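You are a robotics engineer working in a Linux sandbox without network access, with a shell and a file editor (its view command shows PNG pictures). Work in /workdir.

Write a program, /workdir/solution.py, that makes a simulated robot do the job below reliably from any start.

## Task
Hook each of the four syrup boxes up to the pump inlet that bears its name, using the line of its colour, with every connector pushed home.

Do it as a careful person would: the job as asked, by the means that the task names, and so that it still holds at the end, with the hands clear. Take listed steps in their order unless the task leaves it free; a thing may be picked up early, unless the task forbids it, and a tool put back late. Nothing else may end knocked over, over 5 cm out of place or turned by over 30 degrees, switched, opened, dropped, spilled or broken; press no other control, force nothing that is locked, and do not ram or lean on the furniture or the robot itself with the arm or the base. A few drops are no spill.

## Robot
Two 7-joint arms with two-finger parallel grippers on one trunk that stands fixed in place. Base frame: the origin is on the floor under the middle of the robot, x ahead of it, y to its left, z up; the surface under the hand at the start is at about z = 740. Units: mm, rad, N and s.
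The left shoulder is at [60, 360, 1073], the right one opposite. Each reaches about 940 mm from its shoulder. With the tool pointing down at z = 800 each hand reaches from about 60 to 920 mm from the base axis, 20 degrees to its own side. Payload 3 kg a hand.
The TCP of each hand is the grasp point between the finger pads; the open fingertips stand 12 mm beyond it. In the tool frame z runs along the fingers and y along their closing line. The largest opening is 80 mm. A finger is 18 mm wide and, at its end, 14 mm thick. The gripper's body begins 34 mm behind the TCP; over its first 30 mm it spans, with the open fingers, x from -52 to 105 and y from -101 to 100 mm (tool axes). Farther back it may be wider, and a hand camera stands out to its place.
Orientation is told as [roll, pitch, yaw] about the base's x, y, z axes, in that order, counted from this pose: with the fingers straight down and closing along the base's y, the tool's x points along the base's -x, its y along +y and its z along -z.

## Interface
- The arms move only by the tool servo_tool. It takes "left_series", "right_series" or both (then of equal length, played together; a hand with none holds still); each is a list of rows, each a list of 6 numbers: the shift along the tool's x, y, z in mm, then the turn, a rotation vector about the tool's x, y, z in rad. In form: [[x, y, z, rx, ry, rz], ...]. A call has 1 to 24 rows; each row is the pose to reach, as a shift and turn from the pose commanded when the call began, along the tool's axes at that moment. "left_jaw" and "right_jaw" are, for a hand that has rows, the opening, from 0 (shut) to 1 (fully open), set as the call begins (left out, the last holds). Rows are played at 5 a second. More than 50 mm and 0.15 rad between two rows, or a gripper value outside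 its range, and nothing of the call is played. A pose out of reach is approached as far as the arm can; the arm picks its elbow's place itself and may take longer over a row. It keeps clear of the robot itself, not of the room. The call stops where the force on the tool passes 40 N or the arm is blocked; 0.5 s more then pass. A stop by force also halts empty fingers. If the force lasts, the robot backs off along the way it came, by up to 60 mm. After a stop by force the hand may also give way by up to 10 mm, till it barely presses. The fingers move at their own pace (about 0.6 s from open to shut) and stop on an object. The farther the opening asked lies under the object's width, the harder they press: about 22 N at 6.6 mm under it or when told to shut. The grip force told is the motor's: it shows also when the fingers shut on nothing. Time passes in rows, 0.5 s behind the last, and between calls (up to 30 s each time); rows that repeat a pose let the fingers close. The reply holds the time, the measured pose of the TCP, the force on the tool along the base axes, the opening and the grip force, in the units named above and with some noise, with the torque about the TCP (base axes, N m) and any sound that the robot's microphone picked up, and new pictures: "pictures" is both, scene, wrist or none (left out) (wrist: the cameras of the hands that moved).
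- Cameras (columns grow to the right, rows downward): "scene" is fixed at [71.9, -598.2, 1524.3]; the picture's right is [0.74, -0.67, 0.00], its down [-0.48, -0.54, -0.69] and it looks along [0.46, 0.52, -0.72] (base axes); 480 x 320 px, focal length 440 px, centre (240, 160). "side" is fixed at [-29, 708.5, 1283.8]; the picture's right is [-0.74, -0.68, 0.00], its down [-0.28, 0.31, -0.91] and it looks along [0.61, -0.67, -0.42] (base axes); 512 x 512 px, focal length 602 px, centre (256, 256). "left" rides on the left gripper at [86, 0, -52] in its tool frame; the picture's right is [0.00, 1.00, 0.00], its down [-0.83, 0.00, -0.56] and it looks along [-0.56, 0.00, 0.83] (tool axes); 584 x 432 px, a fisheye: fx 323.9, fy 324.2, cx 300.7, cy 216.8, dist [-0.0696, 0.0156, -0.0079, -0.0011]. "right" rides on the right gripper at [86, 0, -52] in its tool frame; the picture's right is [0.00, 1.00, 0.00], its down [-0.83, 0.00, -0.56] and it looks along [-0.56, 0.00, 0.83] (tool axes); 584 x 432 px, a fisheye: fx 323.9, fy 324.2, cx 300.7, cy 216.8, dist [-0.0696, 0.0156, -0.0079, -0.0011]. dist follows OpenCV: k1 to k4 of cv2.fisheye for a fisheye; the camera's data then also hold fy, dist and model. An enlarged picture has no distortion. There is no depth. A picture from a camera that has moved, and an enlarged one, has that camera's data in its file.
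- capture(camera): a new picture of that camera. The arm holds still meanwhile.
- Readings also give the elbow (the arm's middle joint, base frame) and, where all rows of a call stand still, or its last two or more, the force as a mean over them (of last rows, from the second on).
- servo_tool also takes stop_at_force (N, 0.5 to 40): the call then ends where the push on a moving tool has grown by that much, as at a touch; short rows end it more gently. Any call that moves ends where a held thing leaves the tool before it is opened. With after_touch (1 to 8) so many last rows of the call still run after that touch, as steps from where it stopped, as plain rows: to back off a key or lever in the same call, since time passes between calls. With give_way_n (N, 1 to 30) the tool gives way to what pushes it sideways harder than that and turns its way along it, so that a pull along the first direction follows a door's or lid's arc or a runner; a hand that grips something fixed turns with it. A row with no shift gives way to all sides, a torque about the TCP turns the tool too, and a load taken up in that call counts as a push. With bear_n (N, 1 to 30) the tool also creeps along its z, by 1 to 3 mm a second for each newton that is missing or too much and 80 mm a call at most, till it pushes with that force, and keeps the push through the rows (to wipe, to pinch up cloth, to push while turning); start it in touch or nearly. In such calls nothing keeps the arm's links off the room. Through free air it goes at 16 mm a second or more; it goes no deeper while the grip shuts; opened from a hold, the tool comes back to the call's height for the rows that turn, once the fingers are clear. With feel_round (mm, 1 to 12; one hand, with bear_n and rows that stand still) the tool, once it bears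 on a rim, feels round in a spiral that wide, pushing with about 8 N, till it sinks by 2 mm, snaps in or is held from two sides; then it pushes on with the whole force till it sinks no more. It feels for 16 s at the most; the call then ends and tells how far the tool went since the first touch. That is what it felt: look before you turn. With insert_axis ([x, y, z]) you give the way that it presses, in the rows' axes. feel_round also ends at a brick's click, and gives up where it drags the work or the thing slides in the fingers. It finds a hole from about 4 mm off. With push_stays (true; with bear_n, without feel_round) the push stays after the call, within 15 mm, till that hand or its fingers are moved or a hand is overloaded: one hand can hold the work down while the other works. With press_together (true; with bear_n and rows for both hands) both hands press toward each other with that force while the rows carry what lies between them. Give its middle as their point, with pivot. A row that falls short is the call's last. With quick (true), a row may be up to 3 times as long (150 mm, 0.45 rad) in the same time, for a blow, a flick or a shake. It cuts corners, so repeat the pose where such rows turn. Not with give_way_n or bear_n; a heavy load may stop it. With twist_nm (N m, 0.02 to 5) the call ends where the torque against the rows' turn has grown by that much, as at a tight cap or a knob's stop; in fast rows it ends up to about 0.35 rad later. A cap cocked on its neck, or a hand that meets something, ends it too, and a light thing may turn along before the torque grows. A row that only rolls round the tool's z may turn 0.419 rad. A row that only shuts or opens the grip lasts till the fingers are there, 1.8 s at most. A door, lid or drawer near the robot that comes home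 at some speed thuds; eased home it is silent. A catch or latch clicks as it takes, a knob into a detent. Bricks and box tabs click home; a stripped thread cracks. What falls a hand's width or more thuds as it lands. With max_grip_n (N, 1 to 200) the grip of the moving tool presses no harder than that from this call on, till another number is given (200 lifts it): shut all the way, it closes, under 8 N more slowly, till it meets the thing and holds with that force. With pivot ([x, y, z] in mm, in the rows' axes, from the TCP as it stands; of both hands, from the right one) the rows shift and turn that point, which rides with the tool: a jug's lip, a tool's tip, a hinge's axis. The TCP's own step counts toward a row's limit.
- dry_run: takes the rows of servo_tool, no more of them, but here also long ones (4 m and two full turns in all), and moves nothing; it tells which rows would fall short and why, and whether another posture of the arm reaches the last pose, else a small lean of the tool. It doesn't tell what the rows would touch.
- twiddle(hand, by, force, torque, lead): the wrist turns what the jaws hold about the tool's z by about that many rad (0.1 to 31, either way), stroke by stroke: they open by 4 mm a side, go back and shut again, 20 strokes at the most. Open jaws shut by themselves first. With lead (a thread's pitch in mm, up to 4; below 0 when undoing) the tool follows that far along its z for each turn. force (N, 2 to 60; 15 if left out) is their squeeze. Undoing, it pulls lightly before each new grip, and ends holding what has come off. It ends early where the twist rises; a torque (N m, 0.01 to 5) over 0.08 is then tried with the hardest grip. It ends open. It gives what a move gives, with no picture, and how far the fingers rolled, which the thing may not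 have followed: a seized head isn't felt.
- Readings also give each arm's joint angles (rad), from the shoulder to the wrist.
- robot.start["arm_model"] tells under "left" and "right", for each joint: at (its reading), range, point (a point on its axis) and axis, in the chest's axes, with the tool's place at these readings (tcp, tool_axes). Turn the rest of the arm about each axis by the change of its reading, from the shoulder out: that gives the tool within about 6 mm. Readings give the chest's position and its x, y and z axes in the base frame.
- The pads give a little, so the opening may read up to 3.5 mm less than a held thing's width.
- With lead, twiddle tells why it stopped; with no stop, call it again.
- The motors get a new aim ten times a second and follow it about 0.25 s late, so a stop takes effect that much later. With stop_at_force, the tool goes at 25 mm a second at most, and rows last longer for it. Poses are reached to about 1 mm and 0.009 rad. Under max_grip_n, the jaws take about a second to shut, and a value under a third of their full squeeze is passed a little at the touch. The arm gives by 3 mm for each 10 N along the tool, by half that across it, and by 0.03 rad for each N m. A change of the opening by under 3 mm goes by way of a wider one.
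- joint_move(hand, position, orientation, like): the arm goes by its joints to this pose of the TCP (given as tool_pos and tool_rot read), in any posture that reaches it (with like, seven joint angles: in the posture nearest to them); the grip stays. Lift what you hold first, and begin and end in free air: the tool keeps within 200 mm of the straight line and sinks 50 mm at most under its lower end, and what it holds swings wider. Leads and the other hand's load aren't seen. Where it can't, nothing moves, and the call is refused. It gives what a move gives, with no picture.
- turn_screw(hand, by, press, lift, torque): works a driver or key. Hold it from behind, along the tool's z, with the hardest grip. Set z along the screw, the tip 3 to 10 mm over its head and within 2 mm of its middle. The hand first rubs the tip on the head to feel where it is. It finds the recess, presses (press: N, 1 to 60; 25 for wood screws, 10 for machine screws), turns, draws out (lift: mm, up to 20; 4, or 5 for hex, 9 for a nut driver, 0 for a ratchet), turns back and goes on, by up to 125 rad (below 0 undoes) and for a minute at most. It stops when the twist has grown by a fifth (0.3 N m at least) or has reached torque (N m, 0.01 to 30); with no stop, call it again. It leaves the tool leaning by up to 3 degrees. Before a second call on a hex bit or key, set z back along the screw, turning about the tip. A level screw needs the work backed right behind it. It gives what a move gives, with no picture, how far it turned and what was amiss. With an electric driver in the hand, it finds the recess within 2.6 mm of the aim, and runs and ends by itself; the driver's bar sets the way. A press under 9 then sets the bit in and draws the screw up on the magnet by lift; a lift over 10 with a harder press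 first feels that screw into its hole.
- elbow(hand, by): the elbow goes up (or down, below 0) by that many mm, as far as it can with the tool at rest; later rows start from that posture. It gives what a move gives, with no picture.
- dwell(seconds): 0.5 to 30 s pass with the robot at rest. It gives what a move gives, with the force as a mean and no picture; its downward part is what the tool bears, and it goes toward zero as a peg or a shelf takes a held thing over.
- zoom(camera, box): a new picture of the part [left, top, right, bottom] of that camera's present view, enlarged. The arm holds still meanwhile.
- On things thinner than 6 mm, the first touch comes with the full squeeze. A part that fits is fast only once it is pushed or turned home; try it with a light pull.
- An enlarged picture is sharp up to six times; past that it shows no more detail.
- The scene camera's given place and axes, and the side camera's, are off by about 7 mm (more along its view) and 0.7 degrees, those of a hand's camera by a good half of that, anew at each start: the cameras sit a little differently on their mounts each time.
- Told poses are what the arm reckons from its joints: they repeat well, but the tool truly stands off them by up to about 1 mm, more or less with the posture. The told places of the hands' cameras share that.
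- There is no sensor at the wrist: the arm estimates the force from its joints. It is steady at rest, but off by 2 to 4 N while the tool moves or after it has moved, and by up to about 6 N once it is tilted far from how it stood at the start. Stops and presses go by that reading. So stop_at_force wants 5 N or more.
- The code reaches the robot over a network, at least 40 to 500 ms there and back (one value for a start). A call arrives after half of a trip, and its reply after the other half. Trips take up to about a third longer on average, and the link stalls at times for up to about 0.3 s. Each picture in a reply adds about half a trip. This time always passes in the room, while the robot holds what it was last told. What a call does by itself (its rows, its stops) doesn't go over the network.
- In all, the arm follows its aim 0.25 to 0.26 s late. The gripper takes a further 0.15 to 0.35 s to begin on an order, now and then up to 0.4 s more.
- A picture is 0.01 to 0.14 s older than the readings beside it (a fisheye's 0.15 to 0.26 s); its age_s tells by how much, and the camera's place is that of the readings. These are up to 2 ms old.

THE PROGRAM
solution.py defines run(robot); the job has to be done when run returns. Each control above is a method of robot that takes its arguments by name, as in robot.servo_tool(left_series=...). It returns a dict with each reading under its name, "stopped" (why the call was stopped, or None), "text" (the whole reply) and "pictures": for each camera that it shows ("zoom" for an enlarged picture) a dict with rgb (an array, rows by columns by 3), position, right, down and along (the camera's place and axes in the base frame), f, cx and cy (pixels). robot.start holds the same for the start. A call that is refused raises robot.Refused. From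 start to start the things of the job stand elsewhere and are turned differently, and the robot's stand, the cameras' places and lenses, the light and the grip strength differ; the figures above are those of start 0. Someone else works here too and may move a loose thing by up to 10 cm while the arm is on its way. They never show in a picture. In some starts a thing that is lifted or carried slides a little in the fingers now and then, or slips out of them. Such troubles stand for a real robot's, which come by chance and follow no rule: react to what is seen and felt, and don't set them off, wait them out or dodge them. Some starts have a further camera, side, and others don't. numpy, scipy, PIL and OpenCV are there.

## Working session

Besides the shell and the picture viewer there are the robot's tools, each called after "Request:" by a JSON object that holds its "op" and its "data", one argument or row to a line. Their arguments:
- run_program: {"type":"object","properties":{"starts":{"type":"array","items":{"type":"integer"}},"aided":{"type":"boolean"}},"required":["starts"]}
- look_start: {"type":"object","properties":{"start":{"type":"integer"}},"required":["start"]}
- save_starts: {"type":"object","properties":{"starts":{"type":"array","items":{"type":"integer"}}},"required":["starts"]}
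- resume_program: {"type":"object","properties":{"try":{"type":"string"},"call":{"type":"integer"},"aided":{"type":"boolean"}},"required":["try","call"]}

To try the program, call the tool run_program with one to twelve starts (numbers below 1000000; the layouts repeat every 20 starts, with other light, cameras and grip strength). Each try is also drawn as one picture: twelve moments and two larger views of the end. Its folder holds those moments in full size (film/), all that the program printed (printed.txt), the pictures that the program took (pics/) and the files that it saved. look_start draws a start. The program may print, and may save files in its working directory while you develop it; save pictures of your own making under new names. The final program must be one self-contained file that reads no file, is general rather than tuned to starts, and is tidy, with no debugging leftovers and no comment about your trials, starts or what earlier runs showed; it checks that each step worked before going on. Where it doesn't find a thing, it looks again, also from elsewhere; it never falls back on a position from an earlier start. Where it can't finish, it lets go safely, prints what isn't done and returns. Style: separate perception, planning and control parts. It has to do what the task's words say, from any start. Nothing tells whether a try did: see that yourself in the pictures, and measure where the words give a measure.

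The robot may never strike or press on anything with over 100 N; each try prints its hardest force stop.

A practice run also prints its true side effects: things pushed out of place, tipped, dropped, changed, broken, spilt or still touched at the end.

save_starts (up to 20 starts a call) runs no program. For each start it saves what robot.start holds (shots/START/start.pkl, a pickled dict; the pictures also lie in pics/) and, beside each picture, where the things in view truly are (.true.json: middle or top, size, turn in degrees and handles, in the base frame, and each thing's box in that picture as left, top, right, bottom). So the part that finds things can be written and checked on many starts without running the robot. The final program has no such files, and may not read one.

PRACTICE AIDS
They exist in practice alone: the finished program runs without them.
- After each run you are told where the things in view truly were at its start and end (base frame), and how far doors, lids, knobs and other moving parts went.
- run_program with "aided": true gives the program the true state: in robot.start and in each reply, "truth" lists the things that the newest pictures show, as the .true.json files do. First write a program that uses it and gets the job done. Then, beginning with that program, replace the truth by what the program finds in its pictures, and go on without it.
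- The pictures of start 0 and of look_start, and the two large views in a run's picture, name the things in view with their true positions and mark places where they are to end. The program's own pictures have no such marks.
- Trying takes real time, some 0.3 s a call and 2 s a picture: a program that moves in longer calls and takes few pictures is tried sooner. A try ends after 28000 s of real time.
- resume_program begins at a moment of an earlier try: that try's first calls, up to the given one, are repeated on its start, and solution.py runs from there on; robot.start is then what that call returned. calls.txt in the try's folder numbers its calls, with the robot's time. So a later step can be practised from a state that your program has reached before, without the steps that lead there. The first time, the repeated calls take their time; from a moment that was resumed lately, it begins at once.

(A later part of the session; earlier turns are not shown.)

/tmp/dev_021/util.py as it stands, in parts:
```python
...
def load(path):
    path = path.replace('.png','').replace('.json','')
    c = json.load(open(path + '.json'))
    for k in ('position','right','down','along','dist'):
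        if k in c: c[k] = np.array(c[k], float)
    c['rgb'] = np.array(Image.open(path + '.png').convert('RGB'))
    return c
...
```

```bash
cd /workdir/dev; cat tr.sh short.sh x_dev.py; for s in 68 71; do sh tr.sh 021_start$s 150 | head -60; done
```

```text
#!/bin/sh
# tr.sh folder : condensed story of a run
grep -E "(plug|shift|drag|nudge) SETBACK|^ *[0-9]+ (gap|choose|find_box|real)|STOP.*(force on the tool (passed|was)|blocked)|HEARD (pop|thud)" /workdir/runs/$1/trace.txt | sed -E 's/stopped in row/row/; s/: the force on the tool changed by as much as was asked//; s/ p-?0\.0 r-?0//g; s/ 751\.0//g; s/ 790\.0//g; s/Connector\(//; s/P\(-2[0-9.]+ 0.0 [0-9.]+ y180.0 p(-[0-9]+)\.0 r180\)/lean\1/; s/P\([-0-9. ]+ y(-?[0-9]+)\.0 p(-?[0-9]+)\.0 r180\) P\([-0-9. ]+ y[-0-9.]+ p[-0-9.]+ r180\)/pinch\1,\2/; s/\.[0-9]([ )])/\1/g' | cut -c1-${2:-190}
#!/bin/sh
# short.sh folder a b
awk -v a=$2 -v b=$3 '$1>=a && $1<=b' /workdir/runs/$1/trace.txt | grep -v "dry.*every row" | sed -E 's/ +/ /g; s/(left|right) hand would fall short//; s/\(1 is at the shoulder\)//; s/another posture of the arm reaches the last pose/AP/; s/stop_at_force/saf/; s/: the force on the tool changed.*//; s/stopped in //; s/\((left|right) hand\)//; s/(left|right)_jaw/jaw/; s/ p-?0\.0 r-?0//g' | cut -c1-${4:-160}


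# ---- dev logging (not part of the final program) ----
import pickle as _pk, traceback as _tb, time as _time
np.set_printoptions(precision=1, suppress=True, linewidth=200)
_LOG = []; _LINES = []; _T = [0.0]
def _fmt(x):
    if isinstance(x, Pose): return 'P(%.1f %.1f %.1f y%.1f p%.1f r%.0f)' % (*x.p, np.degrees(x.yaw), np.degrees(x.pitch), np.degrees(np.arctan2(x.R[2, 1], x.R[2, 2])))
    if isinstance(x, Action): return '%s %s %s at %.0f %.0f y%.0f grasp y%.0f l%.0f cost %.0f ' % (type(x).__name__, x.hand, _fmt(x.port), *x.connector.pose.p[:2], np.degrees(x.connector.pose.yaw), np.degrees(facing(x.grasp)), -np.degrees(x.grasp.pitch), x.cost) + ('roll %.0f easy %d tube %.0f' % (np.degrees(x.roll), x.easy, x.tube_gap) if isinstance(x, Plug) else 'goal %.0f %.0f f%.0f l%.0f' % (*x.goal.p[:2], np.degrees(facing(x.goal)), -np.degrees(x.goal.pitch)) if isinstance(x, Shift) else '')
    if isinstance(x, Connector): return type(x).__name__ + '(' + ' '.join(_fmt(v) for v in vars(x).values()) + ')'
    if isinstance(x, Port): return x.kind + ':' + x.colour
    if isinstance(x, Ring): return 'Ring(%s s%.2f)' % (_fmt(x.pose), x.support)
    if isinstance(x, Hand): return x.name
    if isinstance(x, Scene): return 'Scene(' + '; '.join('%s %.0f %.0f y%.0f' % (c.colour, *c.pose.p[:2], np.degrees(c.pose.yaw)) for c in x.loose) + ')'
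    if isinstance(x, (tuple, list)): return '[' + ' '.join(_fmt(v) for v in x[:8]) + ']'
    if isinstance(x, View): return 'view'
    if isinstance(x, float): return '%.2f' % x
    return str(x)[:80]
def _note(*a): _LINES.append('%3d ' % len(_LOG) + ' '.join(str(x) for x in a))
def _true(rep):
    try:
        pic = rep['pictures']['zoom']; out = []
        for t in rep.get('truth') or []:
            if 'connector' in t['name']:
                c = np.array(t['centre']); d = c - pic['position']; z = d @ pic['along']
                u, v = pic['cx'] + pic['f'] * (d @ pic['right']) / z, pic['cy'] + pic['f'] * (d @ pic['down']) / z
                out.append((np.hypot(u - 292, v - 292), 'TRUE %s %s y%.0f' % (t['name'].split()[0], c, np.degrees(wrap(np.radians(t['yaw'] + 90))))))
        return min(out)[1] if out else ''
    except Exception as e: return repr(e) + str(rep.get('truth'))[:200]
class _Proxy:
    def __init__(s, r): s.r = r; s.start = r.start; s.Refused = r.Refused
    def __getattr__(s, name):
        def f(**kw):
            rep = getattr(s.r, name)(**kw)
            _LOG.append((name, kw, {k: ({c: {a: b for a, b in p.items() if a != 'rgb'} for c, p in v.items()} if k == 'pictures' else v) for k, v in rep.items()}))
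            h = 'left' if 'left_series' in kw or kw.get('hand') == 'left' else 'right'
            if name == 'dry_run': _note('  dry', h, rep['text'][:230])
            elif h + '_tool_pos' in rep:
                _note('  %s %s t%.0f n%d' % (name[:5], h[0], rep['time'], len(kw.get(h + '_series', []))), {k: (round(v, 2) if isinstance(v, float) else v) for k, v in kw.items() if 'series' not in k and k not in ('like', 'position', 'orientation', 'insert_axis')} or '', 'p', np.array(rep[h + '_tool_pos']), 'r', np.degrees(rep[h + '_tool_rot']), 'F', np.array(rep[h + '_contact_force']), 'w', rep[h + '_grip_width'], ('HEARD ' + str(rep['heard'])) if rep.get('heard') else '', ('STOP ' + rep['stopped'][:110]) if rep['stopped'] else '')
            else: _note('  ' + name, kw, _true(rep) if name == 'zoom' else '')
            return rep
        return f
def _trace(owner, name, show=lambda a: ''):
    f = getattr(owner, name) if owner else globals()[name]
    def g(*a, **k):
        try: r = f(*a, **k)
        except Setback as e: _note(name, 'SETBACK', e); raise
        _note(name, show(a), '->', _fmt(r)); return r
    setattr(owner, name, g) if owner else globals().__setitem__(name, g)
for _o, _n in ((Job, 'choose'), (Observer, 'scene'), (Job, 'plug'), (Job, 'shift'), (Job, 'nudge'), (Job, 'drag'), (Job, 'hover'), (Job, 'take_by_collar'), (None, 'find_again')): _trace(_o, _n)
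_trace(Observer, 'gap', lambda a: _fmt(a[2]))
_trace(None, 'shows_ring'); _trace(None, 'fit_mount'); _trace(Job, 'press_again')
_ph = Job.push_home
def _push_home(s, hand, port, roll, grasp):
    seated = seat(s.observer.ports[port], roll); _note('push_home', _fmt(seated), 'tool', _fmt(seated @ grasp)); return _ph(s, hand, port, roll, grasp)
Job.push_home = _push_home
_sv = Observer.survey
def _survey(s):
    r = _sv(s); _note('ports', '; '.join(_fmt(k) + ' ' + _fmt(v) for k, v in s.ports.items())); _note('propped', s.propped); return r
Observer.survey = _survey
_fb = Observer.find_box
def _find_box(s, hand, port):
    old = s.ports[port]; r = _fb(s, hand, port); _note('find_box', _fmt(port), _fmt(old), '->', _fmt(s.ports[port])); return r
Observer.find_box = _find_box
_HANDS = []
_hi = Hand.__init__
def _hand_init(s, *a): _hi(s, *a); _HANDS.append(s)
Hand.__init__ = _hand_init
_run = run
def run(robot):
    t0 = _time.time()
    try: _run(_Proxy(robot))
    except Exception:
        _note(_tb.format_exc()); print(_tb.format_exc()[-900:])
    finally:
        _note('real %.0f s, cpu %.0f s' % (_time.time() - t0, _time.process_time()))
        if True:
            _pk.dump(({k: v for k, v in robot.start.items() if k != 'pictures'}, _LOG, {h.name: (h.mount, h.white) for h in _HANDS}), open('log.pkl', 'wb')); open('trace.txt', 'w').write('\n'.join(_LINES) + '\n')
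 37 choose  -> [left Plug left pump:brown at 457 313 y105 grasp y0 l23 cost 1 roll 0 easy 1 tube 32]
 78 choose  -> [right Plug right pump:orange at 424 132 y99 grasp y0 l27 cost 18 roll 0 easy 1 tube 2]
117 choose  -> [right Plug right pump:red at 372 -364 y-93 grasp y0 l23 cost 0 roll 0 easy 1 tube 34]
152 choose  -> [right Shift right pump:green at 592 -366 y-84 grasp y90 l20 cost 192 goal 379 -187 f-31 l20]
177 choose  -> [left Plug left pump:green at 383 -190 y-126 grasp y0 l31 cost 22 roll 0 easy 1 tube 5]
214 choose  -> [left Shift left box:red at 405 204 y84 grasp y-90 l-0 cost 22 goal 373 220 f0 l-0]
237 choose  -> [left Shift left box:green at 556 297 y105 grasp y-100 l-0 cost 75 goal 444 329 f29 l-0]
262 choose  -> [right Plug right box:green at 441 328 y117 grasp y0 l23 cost 14 roll 0 easy 1 tube 36]
297 choose  -> [left Plug left box:red at 373 220 y78 grasp y0 l19 cost 22 roll 0 easy 1 tube 23]
318 plug SETBACK the left hand fell short
327 choose  -> [left Plug left box:red at 386 200 y18 grasp y0 l23 cost 38 roll 0 easy 1 tube 5]
367 choose  -> [right Shift right box:orange at 451 -414 y-87 grasp y90 l-0 cost 60 goal 387 -334 f-16 l-0]
391 choose  -> [right Shift right box:orange at 389 -350 y-81 grasp y90 l-0 cost 28 goal 405 -318 f14 l-0]
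416 choose  -> [right Plug right box:brown at 528 -246 y-39 grasp y0 l19 cost 27 roll 5 easy 1 tube 21]
452 choose  -> [left Plug left box:orange at 405 -342 y-45 grasp y0 l23 cost 12 roll 0 easy 1 tube 40]
486 gap pump:red -> -0.69
489 gap pump:orange -> -0.96
492 gap box:green -> -0.64
495 gap box:red -> -0.74
500 gap box:brown -> -0.63
503 gap box:orange -> -1.23
506 gap pump:green -> 0.24
509 gap pump:brown -> 0.07
515 real 1829 s, cpu 46 s
 37 choose  -> [right Plug right pump:red at 400 -164 y-93 grasp y0 l23 cost 0 roll 0 easy 1 tube 9]
 74 choose  -> [left Shift left pump:brown at 502 416 y84 grasp y-90 l-0 cost 73 goal 374 416 f17 l-0]
 99 choose  -> [left Plug left pump:brown at 373 417 y108 grasp y0 l23 cost 0 roll 0 easy 1 tube 15]
135 choose  -> [right Shift right pump:green at 475 -339 y-93 grasp y70 l-10 cost 92 goal 398 -340 f-18 l-10]
158 choose  -> [right Plug right pump:green at 397 -341 y-93 grasp y0 l23 cost 2 roll 0 easy 1 tube 19]
193 choose  -> [left Shift left box:green at 531 231 y90 grasp y-90 l10 cost 49 goal 432 230 f18 l10]
218 choose  -> [right Plug right pump:orange at 316 283 y93 grasp y0 l23 cost 3 roll 0 easy 1 tube 21]
255 choose  -> [left Plug left box:brown at 459 -280 y-63 grasp y0 l27 cost 30 roll -10 easy 1 tube 36]
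295 choose  -> [right Plug right box:green at 442 238 y72 grasp y0 l23 cost 14 roll 0 easy 1 tube 15]
330 choose  -> [left Plug left box:red at 447 436 y66 grasp y0 l19 cost 33 roll 0 easy 1 tube 2]
337 plug SETBACK the left hand fell short
348 choose  -> [left Plug left box:orange at 329 -296 y-90 grasp y0 l23 cost 9 roll 0 easy 1 tube 44]
385 choose  -> [left Shift left box:red at 447 436 y66 grasp y-90 l-0 cost 47 goal 463 388 f-33 l-0]
409 choose  -> [left Plug left box:red at 464 388 y57 grasp y0 l23 cost 34 roll 0 easy 1 tube 3]
442 gap pump:red -> 0.36
445 gap pump:orange -> 1.11
448 gap box:green -> 0.83
451 gap box:red -> 0.33
456 gap box:brown -> 0.32
459 gap box:orange -> -0.30
462 gap pump:green -> 0.58
465 gap pump:brown -> -0.27
471 real 1440 s, cpu 42 s
```

```bash
cd /workdir/dev; sh short.sh 021_start68 297 327 210; echo; sh short.sh 021_start71 330 342 210
```

```text
297 choose -> [left Plug left box:red at 373 220 y78 grasp y0 l19 cost 22 roll 0 easy 1 tube 23]
298 servo l t742 n16 {'jaw': 1.0} p [387.9 288.3 987.5] r [ 0. 15.1 78.2] F [ 0. -1.9 -1.3] w 80.0 
299 zoom {'camera': 'left', 'box': [220, 35, 378, 193]} TRUE red [371. 222. 751.] y77
299 find_again -> Connector(red P(371.6 221.7 751.0 y77.0))
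301 servo l t745 n6 p [365.5 193.7 983.7] r [ -0.4 -19.4 77.3] F [ 0.3 -1.4 -0.3] w 80.0 
302 servo l t752 n7 {'saf': 15.0} p [364.3 194.2 837.3] r [ 0.3 -18.8 77. ] F [-0.6 0.9 0.6] w 80.0 
303 zoom {'camera': 'left', 'box': [213, 127, 376, 290]} TRUE red [371. 222. 751.] y77
303 hover -> P(371.9 221.2 751.0 y76.9)
304 servo l t755 n2 {'saf': 12.0, 'jaw': 0.28} p [364.3 188.6 785.4] r [ -0.2 -19. 76.9] F [-0.7 -0.9 -1. ] w 21.9 
305 servo l t756 n1 {'saf': 12.0} p [364.5 189.4 778.2] r [ 0.3 -19. 76.7] F [-0.9 0.5 0.4] w 21.9 
306 servo l t758 n3 {'saf': 8.0} p [363.9 188.9 756.7] r [ -0.2 -19. 77. ] F [-1.7 -1.6 -0.4] w 21.9 
307 servo l t759 n3 {'jaw': 0.19} p [363.9 188.9 756.7] r [ -0.2 -19. 76.9] F [-0.8 -1.7 -0.6] w 14.8 
308 servo l t761 n6 {'saf': 8.0} p [366.5 196.5 756.9] r [ -0.2 -18.9 77. ] F [-0.1 -1.8 -0.9] w 14.8 
309 servo l t763 n3 {'jaw': 0.0} p [366.5 196.4 756.9] r [ -0.2 -19. 76.9] F [-0.1 -1.6 -0.7] w 9.1 
309 take_by_collar -> P(-28.2 0.0 5.9 y180.0 p-19.0 r180)
311 servo l t779 n19 {'saf': 12.0} p [547.8 351.3 865. ] r [ 1.8 -19.6 1.6] F [ 0.4 -0.7 1.6] w 9.1 
312 zoom {'camera': 'left', 'box': [221, 203, 363, 344]} TRUE red [578. 353. 860.] y3
312 push_home P(615.0 352.4 789.7 y1.3) tool P(586.8 351.7 795.6 y-178.7 p-19.0 r180)
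313 servo l t780 n2 {'saf': 12.0} p [547.8 351.2 865. ] r [ 1.8 -19.6 1.6] F [ 0.4 -0.7 1.5] w 9.1 
315 servo l t796 n15 {'saf': 12.0} p [365.9 177.2 766.3] r [ 0.1 -19.2 76.9] F [-0.8 -1. 1.3] w 9.1 
316 servo l t798 n6 {'saf': 7.0} p [365.9 177.7 756.8] r [ 0.1 -19.2 76.8] F [ 0.3 -1.8 0.7] w 9.1 
317 servo l t800 n3 {'jaw': 0.28} p [365.9 177.8 756.9] r [ 0.1 -19.2 76.8] F [ 0.1 -1.7 0.4] w 22.2 
318 servo l t802 n5 {'saf': 15.0} p [364.4 172.6 787.1] r [ 0.1 -19.2 76.9] F [ 0.4 0. -1.6] w 22.2 
318 plug SETBACK the left hand fell short
320 servo l t811 n5 {'saf': 12.0} p [364.1 172.4 985.1] r [ 0.1 -19.2 76.8] F [-1.3 0. -2.6] w 22.2 
322 servo l t814 n2 {'saf': 12.0} p [ 363.5 172.8 1044.5] r [ 0.1 -19.2 76.8] F [ 0.6 0.1 -2.1] w 22.2 
323 joint l t817 n0 {'hand': 'left'} p [ 437.2 283.5 1126.6] r [ 0. 7.8 -0.1] F [-1.2 0.2 -1.9] w 22.2 
324 servo l t818 n4 {'jaw': 1.0} p [ 438.2 282.5 1126.3] r [0.2 8.3 0. ] F [-0.4 0.3 -2.9] w 80.0 
325 capture {'camera': 'left'} 
326 capture {'camera': 'right'} 
326 scene -> Scene(brown 528 -246 y-42; red 386 200 y18; orange 451 -414 y-87)
327 choose -> [left Plug left box:red at 386 200 y18 grasp y0 l23 cost 38 roll 0 easy 1 tube 5]

330 choose -> [left Plug left box:red at 447 436 y66 grasp y0 l19 cost 33 roll 0 easy 1 tube 2]
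331 servo l t692 n14 {'jaw': 1.0} p [473.4 500.3 987.3] r [ 0.1 15.1 66.2] F [ 1.2 1.5 -0.3] w 80.1 
332 zoom {'camera': 'left', 'box': [217, 32, 376, 191]} TRUE red [446. 437. 751.] y67
332 find_again -> Connector(red P(445.2 435.5 751.0 y67.6))
334 servo l t695 n6 p [434.1 408.9 985.3] r [ -0.2 -19.3 67.7] F [ 0. -0.2 -0.9] w 80.1 
335 servo l t702 n7 {'saf': 15.0} p [434.2 409.3 836.6] r [ 0. -18.6 67.8] F [ 0.3 0.1 -0.2] w 80.1 
336 zoom {'camera': 'left', 'box': [216, 121, 382, 287]} TRUE red [446. 437. 751.] y67
336 hover -> P(444.9 435.8 751.0 y67.5)
337 servo l t704 n2 {'saf': 12.0, 'jaw': 0.28} p [434.2 409.3 836.6] r [ 0. -18.6 67.8] F [ 0.7 -0.4 -0.9] w 22.1 
337 take_by_collar SETBACK the left hand fell short
337 plug SETBACK the left hand fell short
339 servo l t710 n4 {'saf': 12.0} p [433.9 409. 984.5] r [ -0.1 -18.6 67.7] F [ 0.4 1.5 -1.5] w 22.1 
341 servo l t713 n2 {'saf': 12.0} p [ 433.5 408.9 1045.6] r [ -0.1 -18.5 67.8] F [ 0.2 1.4 -1.3] w 22.1 
342 joint l t715 n0 {'hand': 'left'} p [ 387.4 333.6 1126.4] r [ 0. 8.2 -0.3] F [0. 1.3 0. ] w 22.1 
```

```bash
cd /workdir/dev; for s in 81 97; do sh tr.sh 021_start$s 130 | grep -v gap; done
```

```text
 37 choose  -> [right Plug right pump:red at 333 -286 y-90 grasp y0 l23 cost 0 roll 0 easy 1 tube 6]
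 73 choose  -> [right Shift right pump:brown at 482 251 y84 grasp y-90 l20 cost 79 goal 364 250 f15 l20]
101 choose  -> [right Plug right pump:brown at 372 251 y105 grasp y0 l23 cost 2 roll 0 easy 1 tube 4]
133 plug SETBACK the connector didn't click home
146 choose  -> [left Plug left pump:brown at 373 269 y90 grasp y0 l23 cost 9 roll 5 easy 1 tube 34]
175 plug SETBACK the connector didn't click home
188 choose  -> [left Shift left pump:green at 439 -101 y-90 grasp y90 l10 cost 33 goal 356 -100 f-15 l10]
215 choose  -> [right Plug right pump:green at 360 -100 y-105 grasp y0 l23 cost 4 roll 0 easy 1 tube 17]
250 choose  -> [left Shift left pump:brown at 363 275 y69 grasp y-90 l-10 cost 25 goal 398 290 f-25 l-10]
275 choose  -> [left Plug left pump:brown at 396 293 y66 grasp y0 l19 cost 4 roll 0 easy 1 tube 15]
313 choose  -> [left Shift left pump:orange at 242 386 y96 grasp y-90 l-30 cost 79 goal 266 323 f3 l-30]
336 choose  -> [left Shift left pump:orange at 265 339 y75 grasp y-90 l-30 cost 58 goal 383 286 f-38 l-30]
362 choose  -> [right Plug right pump:orange at 379 293 y42 grasp y0 l23 cost 5 roll 0 easy 1 tube 18]
400 choose  -> [left Shift left box:brown at 468 -251 y-75 grasp y90 l20 cost 61 goal 382 -267 f-1 l20]
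429 choose  -> [left Plug left box:brown at 388 -269 y-93 grasp y0 l23 cost 48 roll 30 easy 1 tube 36]
466 choose  -> [right Plug right box:orange at 278 -207 y-78 grasp y0 l23 cost 5 roll -5 easy 1 tube 37]
500 choose  -> [left Shift left box:green at 467 441 y78 grasp y-90 l10 cost 137 goal 384 441 f4 l10]
523 choose  -> [left Plug left box:green at 388 443 y93 grasp y0 l19 cost 41 roll 0 easy 1 tube 26]
558 choose  -> [left Shift left box:red at 338 361 y69 grasp y-90 l-20 cost 73 goal 392 439 f-23 l-20]
581 choose  -> [left Plug left box:red at 389 442 y66 grasp y0 l15 cost 60 roll 10 easy 1 tube 38]
588 plug SETBACK the left hand fell short
597 choose  -> [left Shift left box:red at 389 442 y66 grasp y-90 l-0 cost 61 goal 389 506 f-20 l-0]
620 choose  -> [left Plug left box:red at 391 509 y69 grasp y0 l15 cost 60 roll 10 easy 1 tube 2]
685 real 2431 s, cpu 59 s
 35 choose  -> [right Tug right pump:green at 489 -149 y-90 grasp y70 l33 cost 112 goal 320 -112 f-30 l33]
 95 choose  -> [left Shift left pump:green at 333 -119 y-120 grasp y90 l10 cost 68 goal 314 -101 f-35 l10]
122 choose  -> [left Shift left pump:green at 320 -105 y-126 grasp y90 l10 cost 90 goal 302 -70 f-43 l10]
150 choose  -> [left Plug left pump:green at 306 -79 y-138 grasp y0 l19 cost 7 roll 0 easy 1 tube -2]
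186 choose  -> [left Shift left pump:orange at 251 403 y93 grasp y-90 l-30 cost 88 goal 276 354 f-1 l-30]
211 choose  -> [right Plug right pump:orange at 270 358 y93 grasp y0 l31 cost 49 roll 5 easy 1 tube 29]
252 choose  -> [left Plug left pump:brown at 365 356 y90 grasp y0 l23 cost 5 roll 5 easy 1 tube 19]
280 plug SETBACK the connector didn't click home
293 choose  -> [right Plug right pump:red at 344 -316 y-87 grasp y0 l27 cost 3 roll 0 easy 1 tube 3]
331 choose  -> [right Plug right pump:brown at 342 359 y93 grasp y0 l23 cost 9 roll 0 easy 1 tube 22]
369 choose  -> [right Plug right box:orange at 283 -228 y-81 grasp y0 l27 cost 23 roll -20 easy 1 tube 37]
405 choose  -> [left Shift left box:brown at 378 -224 y-96 grasp y90 l-0 cost 49 goal 314 -272 f-15 l-0]
432 choose  -> [left Plug left box:brown at 316 -273 y-99 grasp y0 l23 cost 12 roll 0 easy 1 tube 27]
466 choose  -> [left Shift left box:red at 321 256 y63 grasp y-90 l-10 cost 58 goal 339 190 f-39 l-10]
489 choose  -> [left Shift left box:green at 503 454 y57 grasp y-70 l28 cost 281 goal 433 300 f-44 l28]
494 shift SETBACK the left hand was held up on its way
503 choose  -> [left Drag left box:green at 502 456 y58 grasp y25 l-0 cost 105 goal 294 149 f83 l-0]
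525 choose  -> [right Plug right box:green at 411 362 y45 grasp y0 l23 cost 16 roll 0 easy 1 tube 44]
559 choose  -> [left Shift left box:red at 323 195 y33 grasp y-90 l-10 cost 57 goal 356 161 f-65 l-10]
582 choose  -> [left Shift left box:red at 357 159 y18 grasp y-90 l-0 cost 93 goal 421 191 f-70 l-0]
607 choose  -> [left Plug left box:red at 423 187 y18 grasp y0 l19 cost 78 roll -20 easy 1 tube 0]
669 real 2282 s, cpu 67 s
```

```bash
cd /workdir/dev; cat > t53.py <<'E'
import pickle,sys,numpy as np
np.set_printoptions(precision=3,suppress=True,linewidth=200)
for a in sys.argv[1:]:
    f,c=a.split(':'); st,log,_=pickle.load(open(f'/workdir/runs/{f}/log.pkl','rb'))
    n,kw,rep=log[int(c)-1]
    print(a,n,{k:(np.array(v) if 'series' in k else v) for k,v in kw.items()})
    t=rep['text']; print(t[:700]); h='left' if 'left_series' in kw else 'right'; print(rep[h+'_joint angles'], rep[h+'_elbow']); print()
E
python3 t53.py 021_start68:313 021_start71:337 021_start81:588
```

```text
021_start68:313 servo_tool {'left_series': array([[ 5.599, -1.367, 34.81 ,  0.017,  0.005,  0.003],
       [11.199, -2.735, 69.621,  0.034,  0.01 ,  0.005]]), 'stop_at_force': 12.0}
time: 780.3
left_tool_pos: [547.8, 351.2, 865.0]
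left_tool_rot: [0.032, -0.342, 0.028]
left_contact_force: [0.4, -0.7, 1.5]
left_torque: [0.12, 0.1, -0.16]
left_grip_width: 9.1
left_grasp_force: 23.9
left_joint angles: [-2.868, -0.183, 2.873, 2.642, -0.157, -0.019, 0.208]
left_elbow: [197.1, 343.9, 1369.0]
left hand out of reach, approached as far as the arm can: row 1 (row 1: joint 1, 3 at its end (1 is at the shoulder); short by 37.0 mm and 0.052 rad)
right_tool_pos: [437.3, -317.2, 1126.5]
right_tool_rot: [0.0, 0.14, 0.003]
right_contact_force: [1.9, -0.7, 1.5]
right_torque: [0.24, 0.2, 0.01]
right_grip_width: 80.0
right_grasp_force: 0.1
right_joint angles: [0.042, -0.468, 0.056, 2.374, 0
[-2.868, -0.183, 2.873, 2.642, -0.157, -0.019, 0.208] [197.1, 343.9, 1369.0]

021_start71:337 servo_tool {'left_series': array([[10.211,  0.118, 23.114,  0.001, -0.004,  0.002],
       [20.421,  0.236, 46.227,  0.002, -0.008,  0.005]]), 'stop_at_force': 12.0, 'left_jaw': 0.275}
time: 703.5
left_tool_pos: [434.2, 409.3, 836.6]
left_tool_rot: [0.0, -0.324, 1.183]
left_contact_force: [0.7, -0.4, -0.9]
left_torque: [0.26, 0.13, -0.1]
left_grip_width: 22.1
left_grasp_force: 0.1
left_joint angles: [-0.642, 0.058, 0.456, 2.766, -1.141, 0.326, 2.086]
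left_elbow: [156.2, 386.1, 1383.9]
left hand out of reach, approached as far as the arm can: row 1 (row 1: joint 7 at its end (1 is at the shoulder); short by 25.0 mm and 0.0 rad)
right_tool_pos: [387.0, -266.0, 1126.0]
right_tool_rot: [-0.001, 0.14, 0.005]
right_contact_force: [-0.7, -1.8, 1.4]
right_torque: [0.0, -0.23, 0.02]
right_grip_width: 79.8
right_grasp_force: 0.0
right_joint angles: [0.094, -0.604, 0.138, 2.475, 0.10
[-0.642, 0.058, 0.456, 2.766, -1.141, 0.326, 2.086] [156.2, 386.1, 1383.9]

021_start81:588 servo_tool {'left_series': array([[ 9.   , -0.254, 23.575, -0.001, -0.002,  0.003],
       [18.   , -0.508, 47.149, -0.001, -0.004,  0.007]]), 'stop_at_force': 12.0, 'left_jaw': 0.275}
time: 1520.2
left_tool_pos: [376.0, 414.1, 822.8]
left_tool_rot: [0.004, -0.255, 1.157]
left_contact_force: [-0.9, 0.4, -0.9]
left_torque: [0.05, -0.09, 0.12]
left_grip_width: 22.3
left_grasp_force: 0.1
left_joint angles: [-0.648, 0.005, 0.347, 2.904, -1.243, 0.208, 2.077]
left_elbow: [140.1, 385.0, 1389.0]
left hand out of reach, approached as far as the arm can: row 1 (row 1: joint 7 at its end (1 is at the shoulder); short by 12.0 mm and 0.0 rad)
right_tool_pos: [336.7, -217.4, 1127.1]
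right_tool_rot: [0.0, 0.145, 0.005]
right_contact_force: [0.3, -1.8, -0.6]
right_torque: [0.21, 0.08, 0.06]
right_grip_width: 79.8
right_grasp_force: 0.0
right_joint angles: [0.119, -0.728, 0.257, 2.539, 0.
[-0.648, 0.005, 0.347, 2.904, -1.243, 0.208, 2.077] [140.1, 385.0, 1389.0]
```

```bash
cd /workdir/dev; sh short.sh 021_start81 108 130 200; echo; sh short.sh 021_start81 152 172 200; echo;  sh short.sh 021_start97 259 277 200
```

```text
108 servo r t280 n2 {'saf': 12.0, 'jaw': 0.28} p [378.7 219.9 786.4] r [ -0.1 -23.1 106.1] F [ 0.3 -2.5 0.1] w 22.3 
109 servo r t282 n1 {'saf': 12.0} p [378.7 219.9 778.4] r [ -0.1 -23.1 106.1] F [ 2. -4.1 -0.2] w 22.3 
110 servo r t283 n3 {'saf': 8.0} p [378.7 220.5 757.1] r [ -0.1 -22.6 106.2] F [ 0.1 -2.2 -0.1] w 22.3 
111 servo r t285 n3 {'jaw': 0.19} p [378.8 220.4 757.2] r [ -0.1 -22.6 106.1] F [ 0. -2.1 0. ] w 15.3 
112 servo r t287 n6 {'saf': 8.0} p [377.2 227.9 757.1] r [ -0.1 -22.5 106.1] F [-0.6 -3.3 -0.8] w 15.3 
113 servo r t289 n3 {'jaw': 0.0} p [377.3 227.9 757.1] r [ -0.1 -22.5 106.1] F [-0.4 -2.9 -0.8] w 9.2 
113 take_by_collar -> P(-28.8 0.0 6.1 y180.0 p-23.0 r180)
115 servo r t303 n20 {'saf': 12.0} p [453.9 53.7 863.5] r [ 0.1 -22.8 0. ] F [ 0.1 -2.1 -1.5] w 9.2 
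116 servo r t305 n4 {'saf': 12.0} p [454. 52.5 863.3] r [ 0.1 -22.8 0. ] F [ 0.3 -2.3 -2. ] w 9.2 
117 zoom {'camera': 'right', 'box': [230, 182, 369, 321]} TRUE brown [484. 53. 857.] y0
117 push_home P(514.8 55.6 793.7 y-6.3) tool P(486.2 58.8 799.8 y173.7 p-23.0 r180)
118 servo r t309 n2 {'saf': 12.0} p [461.3 62.1 800. ] r [ -0.2 -23. -6.4] F [ 1.2 -3. -1.5] w 9.2 
119 servo r t311 n1 {'saf': 12.0} p [467.2 60.7 800. ] r [ -0.2 -23. -6.4] F [-0.1 -2.4 -1.1] w 9.2 
120 servo r t319 n3 {'bear_n': 13.0, 'feel_round': 8.0} p [484.1 60.2 797.5] r [ -0.1 -21.8 -7.1] F [ 0. -3.5 -0.3] w 9.2 STOP row 3 : it sank and bears again, or is held from two sides; the commanded
121 servo r t322 n10 {'saf': 14.0} p [484.4 60.3 797.4] r [ -0.3 -21.7 -7. ] F [-12.2 -3.9 1.2] w 9.2 
122 servo r t325 n10 {'saf': 18.0} p [486.1 60.1 796.6] r [ -0.4 -21.4 -6.8] F [-21.9 -4.1 1.4] w 9.2 
123 servo r t327 n3 {'jaw': 0.19} p [486.3 59.7 796.2] r [ -0.5 -21.5 -6.8] F [-0.7 -4.6 2.3] w 16.4 
124 servo r t328 n3 {'saf': 8.0} p [486.8 59.8 796.8] r [ -0.5 -21.6 -6.6] F [-0.2 -3.8 1.4] w 16.4 STOP row 2 
125 servo r t332 n13 {'saf': 22.0} p [487.3 60.2 794.9] r [ -0.7 -21.2 -6.5] F [-13.8 -4.7 1.3] w 16.4 
126 servo r t334 n3 {'jaw': 0.0} p [487.4 60.3 794.9] r [ -0.9 -20.9 -6.3] F [-14. -4.8 2.3] w 15.5 
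127 servo r t338 n14 p [467.2 62.8 796.2] r [ -0.7 -21.5 -6.6] F [-0.7 -0.3 -0.6] w 9.2 
129 servo r t349 n20 {'saf': 12.0} p [348.8 238.6 796.8] r [ -0.1 -23.1 104.3] F [ 1.5 -3.3 -0.4] w 9.2 
130 servo r t353 n2 {'saf': 12.0} p [378. 240.3 767.3] r [ -0.1 -23.1 104.3] F [ 1.2 -1.5 -0.1] w 9.2 

152 zoom {'camera': 'left', 'box': [209, 102, 379, 272]} TRUE brown [372. 271. 751.] y92
152 hover -> P(372.5 270.1 751.0 y92.2)
153 servo l t410 n2 {'saf': 12.0, 'jaw': 0.28} p [373.6 237.1 787.3] r [ 0.2 -23.3 92.1] F [ 0. 1.2 -0.8] w 22.3 
154 servo l t411 n2 {'saf': 12.0} p [374. 235.6 778.6] r [ 0.1 -22.8 92.2] F [-0.2 1.3 0.1] w 22.3 
155 servo l t412 n1 {'saf': 12.0} p [373.7 236.6 778.7] r [ 0.1 -22.8 92.2] F [-0.2 1.2 -0.1] w 22.3 
156 servo l t414 n3 {'saf': 8.0} p [374.1 235.8 756.2] r [ -0.3 -23.5 92.4] F [0.2 0.8 0.5] w 22.3 
157 servo l t416 n3 {'jaw': 0.19} p [373.8 236.5 756. ] r [ -0.3 -23.5 92.4] F [0.1 0.7 0.3] w 15.3 
158 servo l t418 n6 {'saf': 8.0} p [374. 244.1 756.3] r [ -0.3 -23.5 92.4] F [ 0. 0.6 -0.5] w 15.3 
159 servo l t420 n3 {'jaw': 0.0} p [374. 244. 756.2] r [ -0.3 -23.5 92.4] F [-0.4 0.7 -0.9] w 9.2 
159 take_by_collar -> P(-28.8 0.0 5.2 y180.0 p-23.0 r180)
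161 servo l t435 n23 {'saf': 12.0} p [449.9 56.5 867.8] r [ 4.9 -23.2 -8.3] F [ 0.4 0.9 -1.8] w 9.2 
162 zoom {'camera': 'left', 'box': [221, 179, 368, 326]} TRUE brown [480. 54. 863.] y-6
162 push_home P(514.5 53.7 793.3 y-0.5 p0.0 r5) tool P(485.7 53.5 798.5 y177.4 p-22.9 r175)
163 servo l t440 n2 {'saf': 12.0} p [459. 54.6 797.9] r [ 5.6 -23. -2.7] F [-0.6 1.3 -1. ] w 9.2 
164 servo l t441 n1 {'saf': 12.0} p [467.5 54.3 798.7] r [ 5.4 -22.5 -2.6] F [-1. 1.3 -0.9] w 9.2 
165 servo l t442 n1 {'saf': 12.0} p [466.6 52.9 798.5] r [ 5.7 -22.9 -2.7] F [-0.9 1.8 -0.8] w 9.2 
166 servo l t461 n3 {'bear_n': 13.0, 'feel_round': 8.0} p [477. 58.4 795.9] r [ 5.7 -22.6 -3. ] F [-9.2 -0.5 -3.8] w 8.8 
167 servo l t464 n21 {'saf': 14.0} p [477.1 58.7 795.6] r [ 5.7 -22.9 -2.8] F [-2.8 1. -2.5] w 8.8 STOP row 11 
168 servo l t467 n21 {'saf': 18.0} p [477.3 60.1 796. ] r [ 5.9 -22.6 -2.9] F [-2.6 0.6 -0.7] w 9.0 STOP row 13 
169 servo l t469 n3 {'jaw': 0.0} p [477.3 59.9 797. ] r [ 5.5 -23. -2.5] F [-0.4 0.7 -1.5] w 9.0 
170 servo l t472 n9 p [460.3 60.1 796.8] r [ 5.5 -23. -2.4] F [-0.3 0.9 -2.2] w 9.0 
172 servo l t486 n18 {'saf': 12.0} p [358.3 241.3 766.7] r [ 0. -23.1 92.9] F [ 0.8 1.3 -0.7] w 9.0 

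259 servo l t554 n2 {'saf': 12.0, 'jaw': 0.28} p [367.9 321.4 786.7] r [ 0.1 -23. 91.6] F [-0.5 0.2 -1.5] w 22.0 
260 servo l t556 n2 {'saf': 12.0} p [366.3 321.4 778.2] r [ -0.4 -23.3 91.8] F [ 0.1 1.3 -0.9] w 22.0 
261 servo l t556 n1 {'saf': 12.0} p [366.7 321.6 778.1] r [ 0.1 -23. 91.6] F [ 0.1 1. -0.8] w 22.0 
262 servo l t558 n3 {'saf': 8.0} p [367.1 321.5 756.7] r [ -0.2 -22.7 91.7] F [ 0.1 1.2 -0.9] w 22.0 
263 servo l t559 n3 {'jaw': 0.19} p [367.1 321.5 756.8] r [ -0.2 -22.7 91.7] F [-0.3 0.9 -1.1] w 15.1 
264 servo l t561 n6 {'saf': 8.0} p [367.7 329.4 757.1] r [ -0.2 -22.6 91.6] F [-1.8 -0.7 -1.3] w 15.1 
265 servo l t563 n3 {'jaw': 0.0} p [367.7 329.4 757.1] r [ -0.2 -22.6 91.7] F [-1.4 -0.4 -2. ] w 9.0 
265 take_by_collar -> P(-28.8 0.0 6.1 y180.0 p-23.0 r180)
267 servo l t582 n23 {'saf': 12.0} p [452.5 46.3 862.6] r [ 5.3 -22.8 -1.9] F [ 0. 0.7 -1.1] w 9.0 
268 zoom {'camera': 'left', 'box': [227, 179, 372, 324]} TRUE green [520. -7. 791.] y0
268 push_home P(517.7 53.6 790.0 y0.0 p0.0 r5) tool P(489.0 53.0 796.1 y177.9 p-22.9 r175)
269 servo l t585 n2 {'saf': 12.0} p [462.2 53.4 795.3] r [ 5.5 -23.1 -2.4] F [ 0.6 0.5 -0.1] w 9.0 
270 servo l t586 n1 {'saf': 12.0} p [470.4 52.9 796.2] r [ 5.7 -22.9 -1.9] F [-0.2 0.8 -1.9] w 9.0 
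271 servo l t604 n3 {'bear_n': 13.0, 'feel_round': 8.0} p [479.7 57.8 793.4] r [ 6. -22.6 -2.6] F [-9.2 -0.5 -3. ] w 8.4 
272 servo l t607 n22 {'saf': 14.0} p [479.9 57.8 793.3] r [ 6.1 -22.7 -2.8] F [-1.7 0.1 -0.2] w 8.4 STOP row 11 
273 servo l t610 n21 {'saf': 18.0} p [480.1 57.6 792.7] r [ 6.1 -22.7 -2.7] F [-3. 1. -0.1] w 8.4 STOP row 12 
274 servo l t611 n3 {'jaw': 0.0} p [480.1 57.7 792.7] r [ 6.2 -22.7 -2.8] F [-4.2 0.8 -0.4] w 8.4 
275 servo l t614 n9 p [463.8 57.8 792.9] r [ 6.1 -22.6 -2.8] F [ 0.3 0.3 -0.8] w 8.4 
277 servo l t628 n18 {'saf': 12.0} p [349.6 327.5 767.4] r [ 0. -23.2 93.4] F [ 0.2 0.5 -1.4] w 8.4 
```

```bash
cd /workdir/dev; cat zoomsheet.py | head -30; python3 zoomsheet.py 021_start81:117 021_start81:162 021_start97:268; grep -E "^ *[0-9]+ (ports|push_home|fit_mount)" /workdir/runs/021_start81/trace.txt | cut -c1-420 | head -12;  grep -E "^ *[0-9]+ (ports|push_home|fit_mount)" /workdir/runs/021_start97/trace.txt | cut -c1-420 | head -14
```

```text
# zoomsheet.py folder:call ... -> view/a.png
exec(open('/workdir/dev/t_common.py').read())
ims=[]; cache={}
for a in sys.argv[1:]:
    f,c=a.split(':'); f=glob.glob(f'/workdir/runs/{f}')[0].split('/')[-1]
    if f not in cache: cache={f:run_views(f)}
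    V=cache[f]; k=min(V,key=lambda k:abs(k-int(c)))
    im=cv2.resize(V[k][1].rgb.astype(np.uint8),(380,380),interpolation=cv2.INTER_AREA); cv2.putText(im,f'{f[-2:]}:{k}',(5,20),0,0.7,(0,0,255),2); ims.append(im)
sheet(ims,min(4,len(ims)))
 16 fit_mount  -> [-1.3  0.6  2.7 -0.  -0.  -0. ]
 28 fit_mount  -> [ 3.7  0.6 -8.1 -0.  -0.   0. ]
 28 ports pump:green P(534.5 -6.6 790.0 y-0.1 p0.0 r0); pump:brown P(534.7 53.6 790.0 y-0.1 p0.0 r0); pump:red P(534.9 113.7 790.0 y-0.1 p0.0 r0); pump:orange P(535.1 173.8 790.0 y-0.1 p0.0 r0); box:green P(525.8 298.6 790.0 y-4.9 p0.0 r0); box:brown P(527.9 -265.5 790.0 y-24.2 p0.0 r0); box:red P(516.1 440.7 790.0 y-1.7 p0.0 r0); box:orange P(500.2 -111.3 790.0 y-10.0 p0.0 r0)
 52 push_home P(519.4 112.8 790.0 y-0.2 p0.0 r0) tool P(490.6 112.9 795.3 y179.8 p-23.0 r180)
117 push_home P(514.8 55.6 793.7 y-6.3 p0.0 r0) tool P(486.2 58.8 799.8 y173.7 p-23.0 r180)
162 push_home P(514.5 53.7 793.3 y-0.5 p0.0 r5) tool P(485.7 53.5 798.5 y177.4 p-22.9 r175)
231 push_home P(519.1 -7.0 789.9 y-0.1 p0.0 r0) tool P(490.3 -6.9 794.7 y179.9 p-23.0 r180)
292 push_home P(514.7 53.2 792.9 y-0.3 p0.0 r0) tool P(486.4 53.4 798.6 y179.7 p-19.0 r180)
377 push_home P(519.3 172.8 789.9 y-0.1 p0.0 r0) tool P(490.5 172.9 795.1 y179.9 p-23.0 r180)
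445 push_home P(514.5 -258.4 789.8 y-24.3 p0.0 r30) tool P(487.2 -249.0 794.5 y143.7 p-19.8 r148)
483 push_home P(485.2 -108.6 789.9 y-10.0 p0.0 r-5) tool P(456.9 -103.2 794.8 y172.1 p-22.9 r-175)
539 push_home P(510.3 298.8 790.0 y-4.7 p0.0 r0) tool P(482.2 301.1 795.2 y175.3 p-19.0 r180)
 16 fit_mount  -> [-1.6  0.8  0.4  0.  -0.   0. ]
 28 fit_mount  -> [-3.2  1.3  0.6  0.   0.   0. ]
 28 ports pump:green P(534.8 -6.1 790.0 y0.0 p0.0 r0); pump:brown P(534.8 53.9 790.0 y0.2 p0.0 r0); pump:red P(534.3 114.1 790.0 y-0.1 p0.0 r0); pump:orange P(534.2 174.2 790.0 y0.2 p0.0 r0); box:green P(502.5 313.6 790.0 y-11.7 p0.0 r0); box:brown P(470.8 -273.1 790.0 y-1.0 p0.0 r0); box:red P(526.9 456.5 790.0 y13.6 p0.0 r0); box:orange P(518.0 -125.8 790.0 y0.7 p0.0 r0)
 74 fit_mount  -> [-0.8  1.1 -0.8  0.  -0.   0. ]
 86 fit_mount  -> [-2.9  1.1  1.3 -0.   0.  -0. ]
 86 ports pump:green P(533.7 -6.7 790.0 y-0.1 p0.0 r0); pump:brown P(533.6 53.3 790.0 y0.0 p0.0 r0); pump:red P(533.8 113.4 790.0 y-0.1 p0.0 r0); pump:orange P(534.1 173.7 790.0 y0.2 p0.0 r0); box:green P(498.3 308.6 790.0 y-10.3 p0.0 r0); box:brown P(470.7 -272.8 790.0 y-1.5 p0.0 r0); box:red P(527.1 457.0 790.0 y13.7 p0.0 r0); box:orange P(518.6 -126.9 790.0 y0.9 p0.0 r0)
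166 push_home P(517.9 -6.4 790.0 y-0.1 p0.0 r0) tool P(489.7 -6.3 798.7 y179.9 p-19.0 r180)
229 push_home P(519.3 173.2 789.7 y0.2 p0.0 r5) tool P(489.6 172.6 795.3 y177.2 p-30.9 r174)
268 push_home P(517.7 53.6 790.0 y0.0 p0.0 r5) tool P(489.0 53.0 796.1 y177.9 p-22.9 r175)
310 push_home P(519.0 113.1 789.6 y0.0 p0.0 r0) tool P(489.8 113.1 795.9 y-180.0 p-27.0 r180)
349 push_home P(518.7 53.2 789.7 y0.1 p0.0 r0) tool P(489.9 53.1 795.0 y-179.9 p-23.0 r180)
385 push_home P(503.2 -127.3 789.8 y0.9 p0.0 r-20) tool P(473.9 -125.7 795.2 y-169.2 p-25.3 r-158)
447 push_home P(454.0 -272.6 789.9 y-1.2 p0.0 r0) tool P(425.2 -272.0 795.0 y178.8 p-23.0 r180)
540 push_home P(483.5 309.3 789.7 y-10.3 p0.0 r0) tool P(455.2 314.4 795.1 y169.7 p-23.0 r180)
```

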